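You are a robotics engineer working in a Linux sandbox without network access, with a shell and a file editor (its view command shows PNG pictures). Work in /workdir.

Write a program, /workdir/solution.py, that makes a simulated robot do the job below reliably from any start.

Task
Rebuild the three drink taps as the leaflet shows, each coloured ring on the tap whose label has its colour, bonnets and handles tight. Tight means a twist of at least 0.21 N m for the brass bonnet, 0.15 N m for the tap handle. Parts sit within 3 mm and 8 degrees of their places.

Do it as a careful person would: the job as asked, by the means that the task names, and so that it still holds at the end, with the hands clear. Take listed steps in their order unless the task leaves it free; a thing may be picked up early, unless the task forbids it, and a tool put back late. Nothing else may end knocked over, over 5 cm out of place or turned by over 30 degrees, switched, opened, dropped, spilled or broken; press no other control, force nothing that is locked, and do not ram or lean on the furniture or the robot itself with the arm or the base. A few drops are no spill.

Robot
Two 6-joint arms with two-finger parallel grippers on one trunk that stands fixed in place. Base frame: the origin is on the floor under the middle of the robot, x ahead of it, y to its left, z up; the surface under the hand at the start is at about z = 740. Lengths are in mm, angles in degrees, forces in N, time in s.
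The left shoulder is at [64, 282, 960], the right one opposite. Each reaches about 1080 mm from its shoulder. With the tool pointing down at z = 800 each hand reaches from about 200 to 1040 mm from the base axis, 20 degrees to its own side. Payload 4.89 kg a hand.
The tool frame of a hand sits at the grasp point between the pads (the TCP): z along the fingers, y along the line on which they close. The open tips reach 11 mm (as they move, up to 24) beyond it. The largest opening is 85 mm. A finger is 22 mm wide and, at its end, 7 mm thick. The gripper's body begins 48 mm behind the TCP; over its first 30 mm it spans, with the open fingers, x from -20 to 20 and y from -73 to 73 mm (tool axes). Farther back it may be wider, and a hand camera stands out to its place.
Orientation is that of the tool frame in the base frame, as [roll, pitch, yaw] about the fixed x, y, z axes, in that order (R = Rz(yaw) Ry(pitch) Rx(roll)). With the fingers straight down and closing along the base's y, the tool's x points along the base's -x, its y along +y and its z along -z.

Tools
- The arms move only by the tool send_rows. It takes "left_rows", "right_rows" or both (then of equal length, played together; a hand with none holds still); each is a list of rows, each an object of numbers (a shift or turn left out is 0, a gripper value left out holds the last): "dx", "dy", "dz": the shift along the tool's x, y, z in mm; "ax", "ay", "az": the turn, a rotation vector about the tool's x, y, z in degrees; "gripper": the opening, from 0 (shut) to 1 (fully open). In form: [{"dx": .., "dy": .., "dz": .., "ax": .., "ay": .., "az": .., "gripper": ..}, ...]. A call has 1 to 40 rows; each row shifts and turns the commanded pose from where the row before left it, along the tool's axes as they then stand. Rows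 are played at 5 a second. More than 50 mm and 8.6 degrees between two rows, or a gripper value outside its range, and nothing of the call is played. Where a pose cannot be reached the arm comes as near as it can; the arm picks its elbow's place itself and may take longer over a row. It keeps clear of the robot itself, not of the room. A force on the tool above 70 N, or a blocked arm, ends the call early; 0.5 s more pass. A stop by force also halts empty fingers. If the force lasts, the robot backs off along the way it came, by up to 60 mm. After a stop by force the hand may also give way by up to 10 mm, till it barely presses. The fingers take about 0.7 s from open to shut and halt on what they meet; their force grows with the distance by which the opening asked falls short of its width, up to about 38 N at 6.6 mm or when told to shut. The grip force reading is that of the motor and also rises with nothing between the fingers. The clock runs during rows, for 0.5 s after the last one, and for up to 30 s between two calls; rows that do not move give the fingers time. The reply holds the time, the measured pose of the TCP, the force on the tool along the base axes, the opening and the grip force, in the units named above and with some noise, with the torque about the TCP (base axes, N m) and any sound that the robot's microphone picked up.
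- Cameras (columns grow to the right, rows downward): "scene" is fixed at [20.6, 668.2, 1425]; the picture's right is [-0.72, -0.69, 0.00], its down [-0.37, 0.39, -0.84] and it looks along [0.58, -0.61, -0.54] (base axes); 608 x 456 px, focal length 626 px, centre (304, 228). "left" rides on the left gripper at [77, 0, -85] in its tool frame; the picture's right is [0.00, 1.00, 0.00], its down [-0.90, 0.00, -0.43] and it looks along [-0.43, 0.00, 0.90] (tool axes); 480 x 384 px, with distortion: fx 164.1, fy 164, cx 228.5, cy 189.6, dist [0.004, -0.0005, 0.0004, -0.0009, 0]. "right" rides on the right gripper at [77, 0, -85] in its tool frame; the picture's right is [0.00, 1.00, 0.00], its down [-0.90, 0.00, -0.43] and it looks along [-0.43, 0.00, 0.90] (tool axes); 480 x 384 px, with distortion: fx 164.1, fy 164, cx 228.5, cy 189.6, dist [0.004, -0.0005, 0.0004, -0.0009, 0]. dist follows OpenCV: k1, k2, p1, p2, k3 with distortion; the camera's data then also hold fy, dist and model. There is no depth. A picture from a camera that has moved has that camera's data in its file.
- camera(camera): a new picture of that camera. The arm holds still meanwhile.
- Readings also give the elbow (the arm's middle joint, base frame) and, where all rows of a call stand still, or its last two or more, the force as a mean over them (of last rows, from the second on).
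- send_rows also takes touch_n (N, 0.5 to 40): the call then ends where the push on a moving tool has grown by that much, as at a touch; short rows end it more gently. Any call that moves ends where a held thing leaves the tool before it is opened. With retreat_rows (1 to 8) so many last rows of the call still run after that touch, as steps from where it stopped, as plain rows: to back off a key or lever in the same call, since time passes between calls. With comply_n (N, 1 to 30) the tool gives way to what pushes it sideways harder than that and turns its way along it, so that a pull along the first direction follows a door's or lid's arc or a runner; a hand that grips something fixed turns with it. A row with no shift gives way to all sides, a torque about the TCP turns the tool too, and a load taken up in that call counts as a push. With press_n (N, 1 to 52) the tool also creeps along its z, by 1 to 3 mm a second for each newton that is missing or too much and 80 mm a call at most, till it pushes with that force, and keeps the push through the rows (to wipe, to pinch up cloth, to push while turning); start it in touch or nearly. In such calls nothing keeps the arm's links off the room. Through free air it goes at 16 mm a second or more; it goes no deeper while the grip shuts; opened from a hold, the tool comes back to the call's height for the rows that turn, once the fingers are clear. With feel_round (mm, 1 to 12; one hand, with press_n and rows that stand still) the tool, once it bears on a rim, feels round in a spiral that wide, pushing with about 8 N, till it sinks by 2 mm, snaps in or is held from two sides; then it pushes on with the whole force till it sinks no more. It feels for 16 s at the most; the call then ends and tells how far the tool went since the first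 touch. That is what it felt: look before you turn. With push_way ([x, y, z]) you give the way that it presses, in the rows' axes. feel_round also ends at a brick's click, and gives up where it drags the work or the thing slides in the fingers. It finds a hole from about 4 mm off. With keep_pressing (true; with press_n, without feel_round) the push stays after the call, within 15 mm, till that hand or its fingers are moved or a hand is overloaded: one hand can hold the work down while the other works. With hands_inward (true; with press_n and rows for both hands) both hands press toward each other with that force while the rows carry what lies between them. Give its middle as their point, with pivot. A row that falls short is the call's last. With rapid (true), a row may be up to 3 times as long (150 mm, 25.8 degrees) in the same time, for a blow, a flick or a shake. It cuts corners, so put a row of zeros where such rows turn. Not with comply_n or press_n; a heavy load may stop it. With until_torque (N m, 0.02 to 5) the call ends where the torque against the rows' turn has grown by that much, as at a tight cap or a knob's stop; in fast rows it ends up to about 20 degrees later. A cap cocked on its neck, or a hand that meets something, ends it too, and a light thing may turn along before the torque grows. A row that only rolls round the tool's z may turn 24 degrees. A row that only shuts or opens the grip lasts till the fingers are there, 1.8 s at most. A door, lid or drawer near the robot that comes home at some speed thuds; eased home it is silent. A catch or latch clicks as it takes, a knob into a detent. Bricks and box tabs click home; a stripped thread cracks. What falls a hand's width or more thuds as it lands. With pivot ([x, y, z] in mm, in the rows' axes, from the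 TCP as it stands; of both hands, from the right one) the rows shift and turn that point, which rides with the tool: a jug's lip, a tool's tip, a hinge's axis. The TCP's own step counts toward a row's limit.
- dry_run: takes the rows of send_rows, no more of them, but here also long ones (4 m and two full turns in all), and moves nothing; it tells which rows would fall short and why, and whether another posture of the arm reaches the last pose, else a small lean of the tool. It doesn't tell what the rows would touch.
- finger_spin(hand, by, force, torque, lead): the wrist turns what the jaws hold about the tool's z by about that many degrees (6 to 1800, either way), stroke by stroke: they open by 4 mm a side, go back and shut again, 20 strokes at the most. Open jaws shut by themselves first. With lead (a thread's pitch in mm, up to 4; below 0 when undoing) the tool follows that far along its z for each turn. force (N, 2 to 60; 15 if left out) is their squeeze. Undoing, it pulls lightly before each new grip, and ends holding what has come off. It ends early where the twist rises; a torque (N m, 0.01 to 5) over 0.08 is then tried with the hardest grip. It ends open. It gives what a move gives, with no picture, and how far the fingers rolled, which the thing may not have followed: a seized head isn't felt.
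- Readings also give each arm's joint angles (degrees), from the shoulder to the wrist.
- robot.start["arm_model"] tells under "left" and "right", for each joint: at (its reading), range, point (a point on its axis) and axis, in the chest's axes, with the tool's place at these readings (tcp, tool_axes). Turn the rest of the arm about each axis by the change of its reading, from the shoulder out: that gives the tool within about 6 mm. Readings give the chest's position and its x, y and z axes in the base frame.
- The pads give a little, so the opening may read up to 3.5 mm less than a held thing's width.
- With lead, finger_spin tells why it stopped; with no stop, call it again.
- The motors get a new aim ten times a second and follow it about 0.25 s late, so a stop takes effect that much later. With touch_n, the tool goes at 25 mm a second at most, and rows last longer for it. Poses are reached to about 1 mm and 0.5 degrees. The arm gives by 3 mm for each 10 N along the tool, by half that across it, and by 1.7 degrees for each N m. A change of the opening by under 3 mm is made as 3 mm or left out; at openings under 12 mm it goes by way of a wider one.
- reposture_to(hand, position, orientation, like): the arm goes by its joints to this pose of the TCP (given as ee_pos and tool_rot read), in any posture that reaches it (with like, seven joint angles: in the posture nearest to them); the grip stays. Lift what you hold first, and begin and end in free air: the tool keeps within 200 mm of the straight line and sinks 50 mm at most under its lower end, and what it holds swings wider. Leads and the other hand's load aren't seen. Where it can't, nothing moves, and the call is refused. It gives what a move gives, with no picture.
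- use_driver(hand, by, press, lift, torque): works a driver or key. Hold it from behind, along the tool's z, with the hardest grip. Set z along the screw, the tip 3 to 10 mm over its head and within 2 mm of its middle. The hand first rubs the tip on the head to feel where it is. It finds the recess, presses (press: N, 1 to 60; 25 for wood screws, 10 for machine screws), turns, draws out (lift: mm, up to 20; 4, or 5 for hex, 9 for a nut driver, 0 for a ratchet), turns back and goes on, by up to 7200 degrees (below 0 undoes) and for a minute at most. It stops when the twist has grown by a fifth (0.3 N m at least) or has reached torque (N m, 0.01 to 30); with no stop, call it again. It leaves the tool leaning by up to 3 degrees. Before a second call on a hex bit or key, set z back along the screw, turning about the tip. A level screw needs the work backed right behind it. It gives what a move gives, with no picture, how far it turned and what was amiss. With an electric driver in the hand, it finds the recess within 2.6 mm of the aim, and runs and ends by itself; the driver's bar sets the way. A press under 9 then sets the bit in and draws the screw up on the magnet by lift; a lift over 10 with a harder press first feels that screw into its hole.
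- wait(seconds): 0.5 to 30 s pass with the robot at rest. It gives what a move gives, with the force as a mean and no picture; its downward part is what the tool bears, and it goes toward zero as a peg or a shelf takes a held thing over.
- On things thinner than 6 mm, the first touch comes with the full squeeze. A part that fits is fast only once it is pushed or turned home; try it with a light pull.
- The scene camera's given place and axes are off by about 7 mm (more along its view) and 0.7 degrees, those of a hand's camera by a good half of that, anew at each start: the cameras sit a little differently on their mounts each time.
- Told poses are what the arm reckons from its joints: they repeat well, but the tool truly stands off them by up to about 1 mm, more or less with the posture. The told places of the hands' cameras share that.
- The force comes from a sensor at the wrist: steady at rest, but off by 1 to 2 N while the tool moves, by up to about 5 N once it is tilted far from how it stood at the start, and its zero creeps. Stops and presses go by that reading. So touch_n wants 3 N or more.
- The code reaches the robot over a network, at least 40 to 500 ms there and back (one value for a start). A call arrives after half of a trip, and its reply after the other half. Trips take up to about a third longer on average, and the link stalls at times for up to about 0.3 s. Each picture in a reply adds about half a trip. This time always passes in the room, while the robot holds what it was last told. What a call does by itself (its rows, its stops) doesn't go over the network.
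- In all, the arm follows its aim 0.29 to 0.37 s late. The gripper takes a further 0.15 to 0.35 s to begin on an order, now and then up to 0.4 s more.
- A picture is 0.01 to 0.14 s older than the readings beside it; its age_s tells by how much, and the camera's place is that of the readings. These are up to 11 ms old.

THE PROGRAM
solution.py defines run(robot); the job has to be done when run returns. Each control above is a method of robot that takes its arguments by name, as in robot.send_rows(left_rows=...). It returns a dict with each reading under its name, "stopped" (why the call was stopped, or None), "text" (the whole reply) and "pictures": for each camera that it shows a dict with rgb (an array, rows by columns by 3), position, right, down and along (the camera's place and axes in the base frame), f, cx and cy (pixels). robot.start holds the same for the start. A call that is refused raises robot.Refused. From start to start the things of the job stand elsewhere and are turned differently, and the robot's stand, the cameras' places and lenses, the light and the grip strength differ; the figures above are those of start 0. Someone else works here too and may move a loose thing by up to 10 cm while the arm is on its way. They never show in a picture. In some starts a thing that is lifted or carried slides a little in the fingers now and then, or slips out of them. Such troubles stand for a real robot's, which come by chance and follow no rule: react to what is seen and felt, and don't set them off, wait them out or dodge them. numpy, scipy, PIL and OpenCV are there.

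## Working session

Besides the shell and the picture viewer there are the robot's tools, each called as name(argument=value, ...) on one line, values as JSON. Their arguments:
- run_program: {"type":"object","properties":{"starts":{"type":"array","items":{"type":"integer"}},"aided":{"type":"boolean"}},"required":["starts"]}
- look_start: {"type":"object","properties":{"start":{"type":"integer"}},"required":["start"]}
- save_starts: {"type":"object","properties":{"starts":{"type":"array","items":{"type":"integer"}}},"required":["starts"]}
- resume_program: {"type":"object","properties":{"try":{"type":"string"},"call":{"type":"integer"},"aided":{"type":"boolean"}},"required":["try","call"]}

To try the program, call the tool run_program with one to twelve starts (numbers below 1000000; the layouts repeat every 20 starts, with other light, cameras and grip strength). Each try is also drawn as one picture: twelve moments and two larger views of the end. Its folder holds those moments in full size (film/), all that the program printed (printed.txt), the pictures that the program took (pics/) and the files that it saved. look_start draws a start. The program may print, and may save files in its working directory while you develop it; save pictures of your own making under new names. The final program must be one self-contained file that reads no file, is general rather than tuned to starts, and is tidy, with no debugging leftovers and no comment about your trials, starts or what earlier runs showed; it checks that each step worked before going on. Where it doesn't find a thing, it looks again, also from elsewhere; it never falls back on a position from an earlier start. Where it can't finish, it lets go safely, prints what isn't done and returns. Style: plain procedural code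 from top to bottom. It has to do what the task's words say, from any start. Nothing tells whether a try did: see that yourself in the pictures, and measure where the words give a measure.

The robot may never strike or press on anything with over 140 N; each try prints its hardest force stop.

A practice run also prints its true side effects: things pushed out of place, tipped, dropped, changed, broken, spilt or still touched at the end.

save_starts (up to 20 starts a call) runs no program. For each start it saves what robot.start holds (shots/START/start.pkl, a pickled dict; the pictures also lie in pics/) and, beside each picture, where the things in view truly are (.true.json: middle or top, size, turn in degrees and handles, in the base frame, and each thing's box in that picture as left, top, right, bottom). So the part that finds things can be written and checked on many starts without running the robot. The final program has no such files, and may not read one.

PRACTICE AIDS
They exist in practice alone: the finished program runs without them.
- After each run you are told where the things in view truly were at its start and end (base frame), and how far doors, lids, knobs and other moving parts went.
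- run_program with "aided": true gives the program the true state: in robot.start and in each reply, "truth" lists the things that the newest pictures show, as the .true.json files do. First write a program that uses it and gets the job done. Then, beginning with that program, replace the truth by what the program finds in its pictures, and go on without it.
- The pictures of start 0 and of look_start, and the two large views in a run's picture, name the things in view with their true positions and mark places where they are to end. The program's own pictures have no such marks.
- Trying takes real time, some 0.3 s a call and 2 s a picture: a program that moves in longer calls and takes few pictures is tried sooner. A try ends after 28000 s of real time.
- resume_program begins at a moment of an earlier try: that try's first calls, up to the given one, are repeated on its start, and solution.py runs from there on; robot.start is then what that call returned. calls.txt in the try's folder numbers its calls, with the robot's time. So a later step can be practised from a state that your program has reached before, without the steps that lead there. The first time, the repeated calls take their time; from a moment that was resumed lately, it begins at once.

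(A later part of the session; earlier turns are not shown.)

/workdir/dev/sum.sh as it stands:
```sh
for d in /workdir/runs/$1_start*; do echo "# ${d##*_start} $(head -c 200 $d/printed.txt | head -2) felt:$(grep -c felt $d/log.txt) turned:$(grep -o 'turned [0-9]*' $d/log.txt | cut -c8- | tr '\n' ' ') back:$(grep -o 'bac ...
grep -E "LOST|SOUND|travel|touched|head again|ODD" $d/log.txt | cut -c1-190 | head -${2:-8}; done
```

run_program(starts=[132,137,205,209,210,211], aided=true)

```text
start 132: the program ran to its end; ended at 1002 s after 519 calls; force stops 0; side effects: none; picture: runs/028_start132/film.png
truly, at the start (base frame, mm): tap head middle [516.0, 8.0, 796.0], turned 168.0 degrees; tap lever middle [606.0, 255.0, 777.0], turned -56.0 degrees; nylon bush middle [716.0, -103.0, 744.0], turned 148.0 degrees; blue ring middle [394.0, -269.0, 747.0], turned 23.0 degrees; tap lever middle [656.0, 289.0, 777.0], turned -56.0 degrees; nylon bush middle [445.0, -223.0, 744.0], turned 57.0 degrees; red ring middle [736.0, -38.0, 747.0], turned -167.0 degrees; tap lever middle [705.0, 323.0, 777.0], turned -56.0 degrees; nylon bush middle [708.0, 129.0, 744.0], turned 96.0 degrees; yellow ring middle [663.0, -195.0, 747.0], turned 162.0 degrees; brass bonnet middle [602.0, -220.0, 750.0], turned -174.0 degrees; tap handle middle [572.0, 305.0, 810.0], turned 124.0 degrees; brass bonnet middle [671.0, -286.0, 750.0], turned -140.0 degrees; tap handle middle [622.0, 339.0, 810.0], turned 124.0 degrees; brass bonnet middle [468.0, -291.0, 750.0], turned -88.0 degrees; tap handle middle [672.0, 373.0, 810.0], turned 124.0 degrees
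truly, at the end (base frame, mm): tap head middle [516.0, 9.0, 796.0], turned 168.0 degrees; blue ring middle [608.0, 9.0, 872.0], turned 25.0 degrees; red ring middle [520.0, 29.0, 872.0], turned -147.0 degrees; yellow ring middle [433.0, 48.0, 872.0], turned 159.0 degrees; brass bonnet middle [521.0, 28.0, 854.0], turned -161.0 degrees; tap handle middle [609.0, 9.0, 925.0], turned -126.0 degrees; brass bonnet middle [433.0, 48.0, 854.0], turned 177.0 degrees; tap handle middle [520.0, 28.0, 925.0], turned -134.0 degrees; brass bonnet middle [608.0, 9.0, 854.0], turned -103.0 degrees; tap handle middle [433.0, 48.0, 925.0], turned -131.0 degrees

start 137: the program ran to its end; ended at 950 s after 507 calls; force stops 0; side effects: none; picture: runs/028_start137/film.png
truly, at the start (base frame, mm): tap head middle [610.0, 47.0, 796.0], turned -98.0 degrees; tap lever middle [657.0, 257.0, 777.0], turned -75.0 degrees; nylon bush middle [735.0, -123.0, 744.0], turned 4.0 degrees; blue ring middle [559.0, -138.0, 747.0], turned -76.0 degrees; tap lever middle [715.0, 273.0, 777.0], turned -75.0 degrees; nylon bush middle [396.0, -277.0, 744.0], turned 15.0 degrees; red ring middle [644.0, -158.0, 747.0], turned -147.0 degrees; tap lever middle [773.0, 289.0, 777.0], turned -75.0 degrees; nylon bush middle [480.0, -237.0, 744.0], turned 120.0 degrees; yellow ring middle [413.0, 74.0, 747.0], turned 78.0 degrees; brass bonnet middle [550.0, -283.0, 750.0], turned 68.0 degrees; tap handle middle [641.0, 315.0, 810.0], turned 105.0 degrees; brass bonnet middle [489.0, 239.0, 750.0], turned -68.0 degrees; tap handle middle [699.0, 331.0, 810.0], turned 105.0 degrees; brass bonnet middle [630.0, -306.0, 750.0], turned 66.0 degrees; tap handle middle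 [757.0, 347.0, 810.0], turned 105.0 degrees
truly, at the end (base frame, mm): tap head middle [609.0, 47.0, 796.0], turned -98.0 degrees; blue ring middle [601.0, 139.0, 872.0], turned -77.0 degrees; red ring middle [589.0, 50.0, 872.0], turned 135.0 degrees; tap lever middle [577.0, -39.0, 861.0], turned -104.0 degrees; yellow ring middle [577.0, -39.0, 872.0], turned 79.0 degrees; brass bonnet middle [589.0, 50.0, 854.0], turned 61.0 degrees; tap handle middle [601.0, 139.0, 925.0], turned -48.0 degrees; brass bonnet middle [601.0, 139.0, 854.0], turned -79.0 degrees; tap handle middle [589.0, 50.0, 925.0], turned -53.0 degrees; brass bonnet middle [577.0, -39.0, 854.0], turned 60.0 degrees; tap handle middle [577.0, -39.0, 925.0], turned -44.0 degrees

start 205: the program ran to its end; ended at 1030 s after 516 calls; force stops 0; side effects: none; picture: runs/028_start205/film.png
truly, at the start (base frame, mm): tap head middle [594.0, 61.0, 796.0], turned -92.0 degrees; tap lever middle [600.0, 312.0, 777.0], turned -88.0 degrees; nylon bush middle [374.0, 6.0, 744.0], turned -81.0 degrees; blue ring middle [394.0, -68.0, 747.0], turned 84.0 degrees; tap lever middle [660.0, 314.0, 777.0], turned -88.0 degrees; nylon bush middle [530.0, -136.0, 744.0], turned 149.0 degrees; red ring middle [620.0, -192.0, 747.0], turned 149.0 degrees; tap lever middle [720.0, 315.0, 777.0], turned -88.0 degrees; nylon bush middle [742.0, -15.0, 744.0], turned 49.0 degrees; yellow ring middle [727.0, -386.0, 747.0], turned 100.0 degrees; brass bonnet middle [384.0, -301.0, 750.0], turned 53.0 degrees; tap handle middle [598.0, 372.0, 810.0], turned 92.0 degrees; brass bonnet middle [441.0, 17.0, 750.0], turned -97.0 degrees; tap handle middle [658.0, 374.0, 810.0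], turned 92.0 degrees; brass bonnet middle [722.0, -283.0, 750.0], turned -159.0 degrees; tap handle middle [718.0, 375.0, 810.0], turned 92.0 degrees
truly, at the end (base frame, mm): tap head middle [593.0, 61.0, 796.0], turned -92.0 degrees; blue ring middle [576.0, 152.0, 872.0], turned 73.0 degrees; red ring middle [573.0, 62.0, 872.0], turned 142.0 degrees; yellow ring middle [571.0, -28.0, 872.0], turned 103.0 degrees; brass bonnet middle [574.0, 62.0, 854.0], turned 53.0 degrees; tap handle middle [576.0, 152.0, 925.0], turned -36.0 degrees; brass bonnet middle [576.0, 152.0, 854.0], turned -104.0 degrees; tap handle middle [573.0, 62.0, 925.0], turned -61.0 degrees; brass bonnet middle [571.0, -28.0, 854.0], turned -163.0 degrees; tap handle middle [571.0, -28.0, 925.0], turned -33.0 degrees; catch cup middle [515.0, 610.0, 769.0], turned -90.0 degrees; grind collar middle [595.0, 655.0, 755.0], turned 90.0 degrees

start 209: the program ran to its end; ended at 1061 s after 565 calls; force stops 0; side effects: none; picture: runs/028_start209/film.png
truly, at the start (base frame, mm): tap head middle [642.0, 84.0, 796.0], turned -100.0 degrees; tap lever middle [654.0, 315.0, 777.0], turned -90.0 degrees; nylon bush middle [615.0, -145.0, 744.0], turned -165.0 degrees; blue ring middle [479.0, -87.0, 747.0], turned -105.0 degrees; tap lever middle [714.0, 315.0, 777.0], turned -90.0 degrees; nylon bush middle [681.0, -239.0, 744.0], turned 140.0 degrees; red ring middle [676.0, -287.0, 747.0], turned 117.0 degrees; tap lever middle [774.0, 315.0, 777.0], turned -90.0 degrees; nylon bush middle [721.0, -136.0, 744.0], turned -78.0 degrees; yellow ring middle [481.0, -18.0, 747.0], turned 151.0 degrees; brass bonnet middle [430.0, 128.0, 750.0], turned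 -114.0 degrees; tap handle middle [654.0, 375.0, 810.0], turned 90.0 degrees; brass bonnet middle [525.0, -182.0, 750.0], turned -3.0 degrees; tap handle middle [714.0, 375.0, 810.0], turned 90.0 degrees; brass bonnet middle [396.0, 12.0, 750.0], turned -92.0 degrees; tap handle middle [774.0, 375.0, 810.0], turned 90.0 degrees
truly, at the end (base frame, mm): tap head middle [642.0, 84.0, 796.0], turned -100.0 degrees; blue ring middle [638.0, 177.0, 872.0], turned -102.0 degrees; red ring middle [622.0, 87.0, 872.0], turned 126.0 degrees; yellow ring middle [606.0, -1.0, 872.0], turned 150.0 degrees; brass bonnet middle [638.0, 176.0, 854.0], turned -113.0 degrees; tap handle middle [638.0, 176.0, 925.0], turned -54.0 degrees; brass bonnet middle [607.0, -1.0, 855.0], turned 35.0 degrees; tap handle middle [622.0, 87.0, 925.0], turned -38.0 degrees; brass bonnet middle [622.0, 87.0, 854.0], turned -89.0 degrees; tap handle middle [606.0, -1.0, 925.0], turned 177.0 degrees; grind collar middle [595.0, 705.0, 755.0], turned 90.0 degrees
Traceback (most recent call last):
  File "solution.py", line 1094, in run
    mount(kind_of(shape, world['labels'][index]), index)
    ~~~~~^^^^^^^^^^^^^^^^^^^^^^^^^^^^^^^^^^^^^^^^^^^^^^^
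  File "solution.py", line 1072, in mount
    raise RuntimeError('the %s did not get tight' % kind)
RuntimeError: the handle did not get tight
Stopped: the handle did not get tight. Not done: handle on tap 3.

start 210: the program ran to its end; ended at 933 s after 514 calls; force stops 0; side effects: none; picture: runs/028_start210/film.png
truly, at the start (base frame, mm): tap head middle [670.0, 90.0, 796.0], turned -90.0 degrees; tap lever middle [664.0, 286.0, 777.0], turned -86.0 degrees; nylon bush middle [678.0, -96.0, 744.0], turned 70.0 degrees; blue ring middle [602.0, -319.0, 747.0], turned 172.0 degrees; tap lever middle [724.0, 290.0, 777.0], turned -86.0 degrees; red ring middle [546.0, -92.0, 747.0], turned 33.0 degrees; tap lever middle [784.0, 293.0, 777.0], turned -86.0 degrees; nylon bush middle [476.0, 33.0, 744.0], turned -161.0 degrees; yellow ring middle [450.0, 81.0, 747.0], turned -107.0 degrees; brass bonnet middle [538.0, -293.0, 750.0], turned 76.0 degrees; tap handle middle [660.0, 346.0, 810.0], turned 94.0 degrees; brass bonnet middle [561.0, -205.0, 750.0], turned 61.0 degrees; tap handle middle [720.0, 349.0, 810.0], turned 94.0 degrees; brass bonnet middle [720.0, -190.0, 750.0], turned -93.0 degrees; tap handle middle [780.0, 353.0, 810.0], turned 94.0 degrees; drying rack middle [722.0, 319.0, 758.0], turned -86.0 degrees
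truly, at the end (base frame, mm): tap head middle [668.0, 90.0, 796.0], turned -90.0 degrees; blue ring middle [647.0, 180.0, 872.0], turned 171.0 degrees; red ring middle [647.0, 90.0, 872.0], turned 33.0 degrees; yellow ring middle [647.0, 0.0, 872.0], turned -100.0 degrees; brass bonnet middle [648.0, 90.0, 854.0], turned 55.0 degrees; tap handle middle [647.0, 180.0, 925.0], turned -38.0 degrees; brass bonnet middle [648.0, 180.0, 854.0], turned -12.0 degrees; tap handle middle [647.0, 90.0, 925.0], turned -35.0 degrees; brass bonnet middle [648.0, 0.0, 854.0], turned -95.0 degrees; tap handle middle [648.0, 0.0, 925.0], turned -41.0 degrees; catch cup middle [565.0, 660.0, 769.0], turned -90.0 degrees; grind collar middle [645.0, 705.0, 755.0], turned 90.0 degrees

start 211: the program ran to its end; ended at 1226 s after 541 calls; force stops 0; side effects: none; picture: runs/028_start211/film.png
truly, at the start (base frame, mm): tap head middle [733.0, 110.0, 796.0], turned -100.0 degrees; tap lever middle [617.0, 321.0, 777.0], turned -59.0 degrees; nylon bush middle [568.0, 230.0, 744.0], turned 70.0 degrees; blue ring middle [648.0, -146.0, 747.0], turned 60.0 degrees; tap lever middle [668.0, 353.0, 777.0], turned -59.0 degrees; nylon bush middle [702.0, -163.0, 744.0], turned 166.0 degrees; red ring middle [655.0, -202.0, 747.0], turned 133.0 degrees; tap lever middle [719.0, 384.0, 777.0], turned -59.0 degrees; nylon bush middle [529.0, -187.0, 744.0], turned 47.0 degrees; yellow ring middle [580.0, 10.0, 747.0], turned 114.0 degrees; brass bonnet middle [800.0, -89.0, 750.0], turned 113.0 degrees; tap handle middle [585.0, 372.0, 810.0], turned 121.0 degrees; brass bonnet middle [804.0, -246.0, 750.0], turned -109.0 degrees; tap handle middle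 [636.0, 404.0, 810.0], turned 121.0 degrees; brass bonnet middle [524.0, 29.0, 750.0], turned 34.0 degrees; tap handle middle [688.0, 435.0, 810.0], turned 121.0 degrees
truly, at the end (base frame, mm): tap head middle [733.0, 110.0, 796.0], turned -100.0 degrees; blue ring middle [728.0, 202.0, 872.0], turned 90.0 degrees; red ring middle [712.0, 113.0, 872.0], turned 134.0 degrees; yellow ring middle [697.0, 25.0, 872.0], turned 116.0 degrees; brass bonnet middle [713.0, 113.0, 854.0], turned 98.0 degrees; tap handle middle [728.0, 202.0, 925.0], turned -47.0 degrees; brass bonnet middle [697.0, 25.0, 854.0], turned -118.0 degrees; tap handle middle [713.0, 114.0, 925.0], turned -49.0 degrees; brass bonnet middle [728.0, 202.0, 854.0], turned 29.0 degrees; tap handle middle [697.0, 25.0, 925.0], turned -48.0 degrees; drying rack middle [652.0, 378.0, 758.0], turned -59.0 degrees
```

```bash
cd /workdir && sh dev/sum.sh 028 12; grep -h ' room ' runs/028_*/log.txt | awk '{print $NF}' | sort -n | head; grep -n -A200 '== bonnet' runs/028_start209/log.txt | cut -c1-220 | head -150
```

```text
# 132  felt:3 turned:1105 1095 1210 1475 1481 1482  back:-0.18 -0.21 -0.16 
# 137  felt:5 turned:1093 1118 1110 1490 1486 1484  back:-0.21 -0.18 -0.18 
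# 205  felt:1 turned:1142 1107 1097 1484 1507 1478  back:-0.12 -0.03 -0.21 
[347|446|645s] ODD stray yellow stray [ 727.5 -375. ] ('yellow ring', ([ 727.36, -385.15]), None)
# 209 Traceback (most recent call last):
  File "solution.py", line 1094, in run felt:6 turned:1106 1097 1079 1494 1480  back:-0.03 -0.02 
[203|247|320s] travel stopped stopped in row 2 (left hand): the held thing left the tool; the commanded pose is now the measured one [ 619.  -139.6  795.2]
[203|248|320s] LOST bush [ 619.  -139.6  795.2] 0.0
[534|695|1015s] ODD binds
[536|699|1018s] ODD binds
[538|703|1022s] ODD binds
[540|707|1026s] ODD binds
[542|711|1029s] ODD binds
[544|715|1032s] ODD binds
[546|719|1035s] ODD binds
[548|723|1038s] ODD binds
[550|727|1040s] ODD binds
[552|731|1043s] ODD binds
# 210  felt:3 turned:1204 1107 1094 1486 1483 1488  back:-0.18 -0.21 -0.01 
# 211  felt:5 turned:1113 1095 1091 1487 1488 1485  back:-0.18 -0.19 -0.19 
8.8
9.4
14.6
15.3
15.5
15.6
15.9
16.1
16.1
16.3
56:[227|283|368s] == bonnet 0
57-[227|284|368s] room 115.1
58-[231|289|373s] take left bonnet [430.   129.25] [ 0.23 -0.31] -12 0.95 0.94 yellow
59-[234|293|379s] glide 32 101
60-[240|300|386s] head 0 0.86 [-0.36 -0.01]
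61-[240|301|386s] in hand 0.87 0.83 [0.04 0.04]
62-[242|304|392s] lowered [ 0.25 -0.2  -0.3 ] [-0.1, 0.5, -0.6] stopped in row 17 (left hand): the force
63-[243|306|394s] stroke 7 [ -0.29  -0.09 875.2 ] -164 [-1.2, 0.9, 2.5] 
64-[247|311|408s] stroke 15 [ -0.19   0.01 868.5 ] -172 [-1.0, 0.5, 2.4] 
65-[251|316|421s] stroke 15 [  0.01  -0.19 865.7 ] -173 [0.0, 0.1, 2.6] 
66-[255|321|435s] stroke 15 [ -0.09  -0.19 862.6 ] -108 [0.4, 0.3, -0.4] stopped in row 14 (left hand): the torqu
67-[262|329|444s] curve [0.05 0.05 0.18 0.25 0.2  0.39 0.42]
68-[262|330|444s] turned 1106
69:[264|333|447s] == bonnet 1
70-[264|334|447s] room 129.0
71-[268|339|452s] take left bonnet [396.25  13.5 ] [ 0.5  -1.01] -11 0.95 0.96 yellow
72-[271|343|456s] glide 34 105
73-[277|350|464s] head 1 0.92 [0.16 0.15]
74-[277|351|464s] in hand 0.85 0.83 [0.66 0.09]
75-[279|354|470s] lowered [-0.23 -0.16 -0.4 ] [-0.5, 0.2, -0.4] stopped in row 17 (left hand): the force
76-[280|356|473s] stroke 8 [  0.41  -0.15 875.1 ] -186 [3.0, 0.7, 0.7] 
77-[284|361|488s] stroke 15 [ -0.49  -0.15 868.6 ] -181 [1.2, 1.1, 2.2] 
78-[288|366|501s] stroke 15 [ -0.69  -0.15 865.6 ] -181 [0.0, 1.0, 2.9] 
79-[292|371|514s] stroke 15 [ -0.49  -0.95 862.2 ] -101 [2.2, -1.5, 0.1] stopped in row 13 (left hand): the torqu
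80-[295|375|518s] curve [0.23 0.35 0.42]
81-[295|376|518s] turned 1097
82:[297|379|521s] == bonnet 2
83-[297|380|521s] room 92.5
84-[301|385|526s] take left bonnet [ 525.5  -180.75] [ 0.58 -0.77] -12 0.95 0.92 yellow
85-[304|389|532s] glide 29 104
86-[310|396|539s] head 2 0.79 [-0.08  0.41]
87-[310|397|539s] in hand 0.87 0.85 [0.47 0.07]
88-[312|400|545s] lowered [-0.13  0.01 -0.7 ] [-0.5, 0.0, 0.8] stopped in row 17 (left hand): the force
89-[313|402|548s] stroke 8 [ -0.79   0.19 874.9 ] -186 [-0.5, 0.6, 3.3] 
90-[317|407|562s] stroke 15 [ -0.39   0.19 867.8 ] -188 [-0.1, 0.2, 3.3] 
91-[321|412|575s] stroke 15 [  0.21  -0.11 867.4 ] -188 [-0.4, -0.5, 2.2] 
92-[325|417|587s] stroke 15 [ -0.89   0.29 865.2 ] -35 [-0.4, 0.1, -0.4] stopped in row 9 (left hand): the torque
93-[342|435|612s] curve [0.09 0.09 0.17 0.2  0.23 0.29 0.23 0.36 0.34 0.25 0.27 0.31 0.27 0.21 0.09 0.3  0.46]
94-[342|436|612s] turned 1079
95-[344|439|615s] == blue ring 0
96-[344|440|615s] room 44.7
97-[348|445|620s] take left blue ring [479.75 -86.  ] [0.02 0.29] -9 0.93 0.88 blue
98-[351|449|626s] glide 12 249
99-[357|456|633s] head 0 0.91 [-0.48  0.24]
100-[357|457|633s] in hand 0.75 0.9 [ 0.72 -0.  ]
101-[359|460|637s] lowered [-0.08 -0.11 25.7 ] [-0.4, 0.3, -0.6] stopped in row 5 (left hand): the force 
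102-[360|462|645s] felt 3 [-1.78 -0.01  0.2 ] [0.4, 0.6, -0.1] stopped in row 5 (left hand): it sank and bears again, or is
103-[362|465|648s] == red ring 1
104-[362|466|648s] room 64.1
105-[367|472|660s] take right red ring [ 676.5  -284.75] [-0.72 -2.23] -10 0.93 0.88 red
106-[370|476|665s] glide 60 0
107-[375|482|673s] room 77.1
108-[380|488|687s] take left red ring [ 585. -195.] [1.1  0.95] -10 0.94 0.77 red
109-[383|492|692s] glide 13 227
110-[389|499|700s] head 1 0.95 [-0.36  0.28]
111-[389|500|700s] in hand 0.77 0.9 [ 0.51 -0.07]
112-[391|503|705s] lowered [0.21 0.07 0.3 ] [-0.2, 0.4, 0.7] stopped in row 13 (left hand): the force
113-[393|506|707s] == yellow ring 2
114-[393|507|707s] room 47.7
115-[397|512|712s] take left yellow ring [481.   -17.25] [ 0.41 -0.06] -8 0.91 0.85 yellow
116-[400|516|716s] glide 16 95
117-[406|523|723s] head 2 0.85 [-0.76  0.15]
118-[406|524|723s] in hand 0.78 0.79 [ 0.25 -0.06]
119-[408|527|726s] lowered [ 0.43  0.   25.9 ] [-0.1, 0.3, -0.3] stopped in row 4 (left hand): the force 
120-[409|529|731s] felt 3 [0.23 0.1  0.1 ] [-0.3, 0.5, 0.9] stopped in row 5 (left hand): it sank and bears again, or is
121-[411|532|734s] == handle 0
122-[414|536|738s] rack [713.27 346.01 270.46] 0.75
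123-[417|540|741s] rack near [ 0.58  0.48 -0.31] 0.6
124-[424|548|752s] head 0 0.94 [ 0.78 -0.06]
125-[426|551|755s] lowered [0.61 0.05 8.9 ] [-0.8, 0.3, 0.6] stopped in row 4 (left hand): the force 
126-[427|553|763s] felt 3 [-1.59  2.95 -0.1 ] [-0.4, -0.3, 0.4] stopped in row 5 (left hand): it sank and bears again, or is
127-[428|555|766s] stroke 7 [ -1.49   1.15 966.4 ] -164 [1.8, -3.0, 1.8] 
128-[432|560|778s] stroke 15 [  0.31   0.95 959.9 ] -172 [0.8, -1.7, 1.7] 
129-[436|565|791s] stroke 15 [  0.11   0.85 957.5 ] -172 [0.5, -0.2, 2.2] 
130-[440|570|804s] stroke 15 [ -0.19   0.85 955.1 ] -173 [-0.1, 0.6, 1.9] 
131-[444|575|817s] stroke 15 [ -0.19   0.35 952.8 ] -169 [0.5, 0.2, 0.1] stopped in row 15 (left hand): the torqu
132-[445|577|818s] curve on [0.2]
133-[449|582|827s] stroke 15 [ -0.39   0.05 953.  ] 155 [-1.1, -0.7, -0.2] stopped in row 2 (left hand): the torque
134-[454|588|834s] curve [0.03 0.06 0.23 0.39 0.41]
135-[454|589|834s] turned 1494
136-[455|591|835s] back -0.03
137-[457|594|838s] == handle 1
138-[461|599|842s] rack [713.19 346.16 270.45] 0.69
139-[465|604|847s] rack near [-0.31  0.14 -0.02] 0.55
140-[472|612|858s] head 1 0.95 [-0.7   0.13]
141-[474|615|862s] lowered [0.3  1.23 1.1 ] [-0.3, 1.2, 0.5] stopped in row 7 (left hand): the force 
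142-[475|617|864s] stroke 8 [ -0.6   -1.07 967.6 ] -186 [-1.6, -1.1, 1.2] 
143-[479|622|877s] stroke 15 [  0.5    1.23 959.  ] -181 [-0.7, 0.4, 3.9] 
144-[483|627|890s] stroke 15 [ -0.3   -0.47 958.5 ] -180 [1.4, -1.0, 1.8] 
145-[487|632|903s] stroke 15 [ -0.3   -0.17 956.  ] -181 [-0.3, 0.4, 1.7] 
146-[491|637|915s] stroke 15 [  0.2    0.03 954.5 ] -146 [0.1, 0.5, 0.4] stopped in row 15 (left hand): the torqu
147-[496|643|922s] curve [0.12 0.24 0.26 0.3  0.36]
148-[496|644|922s] turned 1480
149-[497|646|923s] back -0.02
150-[499|649|926s] == handle 2
151-[503|654|932s] rack [713.13 346.15 270.3 ] 0.84
152-[507|659|938s] rack near [ 0.54  0.41 -0.08] 0.52
153-[514|667|951s] head 2 0.86 [0.06 0.49]
154-[516|670|954s] lowered [ 0.64 -0.05  8.2 ] [0.0, -0.3, 0.3] stopped in row 5 (left hand): the force 
155-[517|672|960s] felt 3 [-1.96 -0.85 -0.7 ] [-1.9, 1.5, 0.4] stopped in row 5 (left hand): it sank and bears again, or is
156-[518|674|963s] stroke 8 [ -1.56  -1.75 965.5 ] -186 [-2.2, -0.5, 3.9] 
157-[522|679|976s] stroke 15 [ -0.46  -0.65 961.6 ] -188 [-3.6, -0.9, 2.3] 
158-[526|684|990s] stroke 15 [ -0.06  -0.05 959.2 ] -189 [0.4, -2.5, 3.6] 
159-[530|689|1004s] stroke 15 [ -0.56   0.15 958.8 ] -188 [-2.4, -1.0, 1.6] 
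160-[534|694|1015s] stroke 15 [ -0.76  -0.25 957.7 ] 38 [0.7, 0.6, 0.8] stopped in row 7 (left hand): the torque
161-[534|695|1015s] ODD binds
162-[536|698|1018s] stroke 14 [ -0.76  -0.25 957.7 ] 39 [0.9, 0.4, -0.2] stopped in row 6 (left hand): the torque
163-[536|699|1018s] ODD binds
164-[538|702|1022s] stroke 14 [ -0.76  -0.25 957.7 ] 39 [0.5, 0.2, 0.4] stopped in row 6 (left hand): the torque
165-[538|703|1022s] ODD binds
166-[540|706|1026s] stroke 14 [ -0.76  -0.25 957.6 ] 36 [0.6, 0.4, -0.3] stopped in row 6 (left hand): the torque
167-[540|707|1026s] ODD binds
168-[542|710|1029s] stroke 14 [ -0.76  -0.25 957.7 ] 47 [-0.2, 0.2, -0.1] stopped in row 5 (left hand): the torque
169-[542|711|1029s] ODD binds
170-[544|714|1032s] stroke 14 [ -0.76  -0.35 957.6 ] 48 [0.2, -0.5, -0.4] stopped in row 5 (left hand): the torque
171-[544|715|1032s] ODD binds
172-[546|718|1035s] stroke 13 [ -0.66  -0.25 957.6 ] 36 [-0.3, 0.8, 0.5] stopped in row 5 (left hand): the torque
173-[546|719|1035s] ODD binds
174-[548|722|1038s] stroke 12 [ -0.66  -0.25 957.6 ] 36 [0.8, 0.5, -0.3] stopped in row 4 (left hand): the torque
175-[548|723|1038s] ODD binds
176-[550|726|1040s] stroke 12 [ -0.66  -0.25 957.6 ] 35 [0.5, 0.5, 0.8] stopped in row 4 (left hand): the torque
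177-[550|727|1040s] ODD binds
178-[552|730|1043s] stroke 12 [ -0.56  -0.15 957.5 ] 34 [-0.5, 0.0, 0.0] stopped in row 4 (left hand): the torque
179-[552|731|1043s] ODD binds
180-[554|734|1045s] stroke 12 [ -0.56  -0.25 957.5 ] 41 [-0.3, 0.7, -0.3] stopped in row 4 (left hand): the torque
181-[554|735|1045s] ODD binds
182-[556|738|1048s] stroke 11 [ -0.56  -0.15 957.5 ] 36 [0.5, 0.1, 0.1] stopped in row 3 (left hand): the torque
183-[556|739|1048s] ODD binds
184-[558|742|1050s] stroke 11 [ -0.56  -0.15 957.5 ] 34 [0.4, 1.0, -0.6] stopped in row 3 (left hand): the torque
185-[558|743|1050s] ODD binds
186-[560|746|1052s] stroke 11 [ -0.56  -0.15 957.5 ] 35 [0.5, 0.4, -0.2] stopped in row 3 (left hand): the torque
187-[560|747|1052s] ODD binds
188-[565|753|1061s] END
```

```bash
cd /workdir && head -56 runs/028_start209/log.txt | cut -c1-250; ls runs/028_start209; ls runs/028_start209/film; cat dev/pic.py
```

```text
[13|14|19s] rough {'head': ([620.,  90., 261.]), 'rack': ([710., 350.,  92.]), 'leaflet': ([770., -50.,   0.])}
[44|46|58s] calibrated [622.99  88.25 260.4 ] 0.821764705882353 [-0.29  0.18 -0.25 -2.76  2.06  4.03]
[44|47|58s] parts ('blue', 'red', 'yellow') [(-1.9901127), (-1.5205176)] [710. 350. 272.] [('bonnet', ([430., 129.])), ('bonnet', ([396.,  14.])), ('bonnet', ([ 525., -180.])), ('bush', ([ 615., -144.])), ('yellow ring', ([481., -16.])), ('blue ring'
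[77|81|103s] right calibrated [622.82  86.86 260.24] 0.7829614604462475 [-0.06  0.18 -0.06  1.96 -0.08  2.17]
[77|82|103s] == lever 0
[81|87|114s] rack [714.06 346.26 270.24] 0.72
[84|91|118s] rack near [-0.27  0.49 -0.16] 0.71
[91|99|128s] head 0 0.86 [0.29 0.04]
[93|102|133s] lowered [0.61 0.31 1.2 ] [-0.5, 0.1, 0.3] stopped in row 11 (left hand): the force
[95|105|135s] == lever 1
[98|109|139s] rack [713.22 346.07 270.11] 0.69
[101|113|142s] rack near [-0.6   0.75 -0.05] 0.84
[108|121|153s] head 1 0.9 [ 0.17 -0.01]
[110|124|158s] lowered [0.31 0.45 0.8 ] [0.0, -0.2, 0.0] stopped in row 11 (left hand): the force
[112|127|160s] == lever 2
[115|131|164s] rack [713.25 346.19 270.3 ] 0.57
[118|135|168s] rack near [ 0.78  0.52 -0.12] 0.82
[125|143|179s] head 2 0.79 [0.51 0.69]
[127|146|183s] lowered [ 0.11 -0.31  1.1 ] [-0.9, 0.5, 0.3] stopped in row 11 (left hand): the force
[129|149|186s] == bush 0
[129|150|186s] room 22.3
[133|155|191s] take left bush [ 614.75 -143.5 ] [ 0.83 -0.89] -11 0.98 0.94 blue
[136|159|196s] glide 2 317
[142|166|203s] head 0 0.92 [0.3  0.07]
[142|167|203s] in hand 0.37 0.21 [ 0.3  -1.81]
[144|170|209s] lowered [ 0.71 -0.09 -0.2 ] [-1.0, 0.2, 1.6] stopped in row 17 (left hand): the force
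[146|173|212s] == bush 1
[146|174|212s] room 15.9
[151|180|224s] take right bush [ 721.   -134.75] [-0.47 -2.  ] -12 0.96 0.85 blue
[154|184|229s] glide 2 74
[162|193|241s] room 15.5
[167|199|255s] take left bush [ 645. -140.] [0.27 1.42] 31 0.98 0.77 blue
[170|203|260s] glide 1 228
[176|210|267s] head 1 0.95 [-0.02 -0.09]
[176|211|267s] in hand 0.43 0.77 [ 0.14 -0.11]
[178|214|273s] lowered [-0.05  0.23 -0.3 ] [-0.5, -0.2, 0.7] stopped in row 17 (left hand): the force
[180|217|276s] == bush 2
[180|218|276s] room 48.0
[185|224|288s] take right bush [ 681.75 -237.75] [-0.61 -1.95] -71 0.96 0.98 blue
[188|228|293s] glide 60 0
[193|234|300s] room 42.2
[198|240|313s] take left bush [ 620. -165.] [1.02 0.53] -12 0.98 0.83 blue
[201|244|318s] glide 10 139
[203|247|320s] travel stopped stopped in row 2 (left hand): the held thing left the tool; the commanded pose is now the measured one [ 619.  -139.6  795.2]
[203|248|320s] LOST bush [ 619.  -139.6  795.2] 0.0
[208|254|327s] == bush 2
[208|255|327s] room 31.9
[211|259|332s] take left bush [ 657.5 -161. ] [ 0.41 -0.6 ] -10 0.98 0.92 blue
[214|263|336s] glide 7 152
[220|270|343s] head 2 0.81 [0.05 0.32]
[220|271|343s] in hand 0.42 0.42 [-0.03  1.68]
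[222|274|346s] lowered [ 0.58 -0.2  39.7 ] [-0.5, 0.3, 0.5] stopped in row 4 (left hand): the force 
[223|276|354s] felt 3 [ 0.78 -3.2  28.  ] [-0.2, 0.4, 1.2] stopped in row 5 (left hand): it sank and bears again, or is
[224|278|355s] lowered [ 0.88 -3.2  28.  ] [-0.6, 0.9, 1.4] stopped in row 3 (left hand): the force 
[225|280|366s] felt 4 [ 1.38  0.5  -0.1 ] [-0.3, 0.4, 0.9] stopped in row 5 (left hand): it sank and bears again, or is
[227|283|368s] == bonnet 0
calls.txt
film
film.png
log.pkl
log.txt
pics
printed.txt
solution.py
00_0s.png
01_36s.png
02_75s.png
03_125s.png
04_177s.png
05_248s.png
06_354s.png
07_488s.png
08_645s.png
09_804s.png
10_941s.png
11_1061s.png
# pic.py out cols scale crop run:idx ...   (nearest camera entry at or before idx)
from data import *
def get(run,idx):
    d=glob.glob(f'/workdir/runs/{run}*')[0] if '_' in run else sorted(glob.glob(f'/workdir/runs/*_start{run}'))[-1]
    log=pickle.load(open(d+'/log.pkl','rb'))
    while log[idx][0]!='camera': idx-=1
    r=unpack(log[idx][2]); im=np.ascontiguousarray(list(r['pictures'].values())[0]['rgb'][...,::-1])
    return im,r,idx
if __name__=='__main__':
    a=sys.argv; ims=[]; crop=None if a[4]=='-' else [int(x) for x in a[4].split(',')]
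    for s in a[5:]:
        run,idx=s.split(':'); im,r,i=get(run,int(idx))
        if crop: im=im[crop[1]:crop[3],crop[0]:crop[2]]
        im=cv2.resize(im,None,fx=float(a[3]),fy=float(a[3]),interpolation=cv2.INTER_CUBIC); cv2.putText(im,f'{run}:{i}',(3,14),0,0.5,(0,255,0),1); ims.append(im)
    mont(ims,'/workdir/v/'+a[1],int(a[2]))
```

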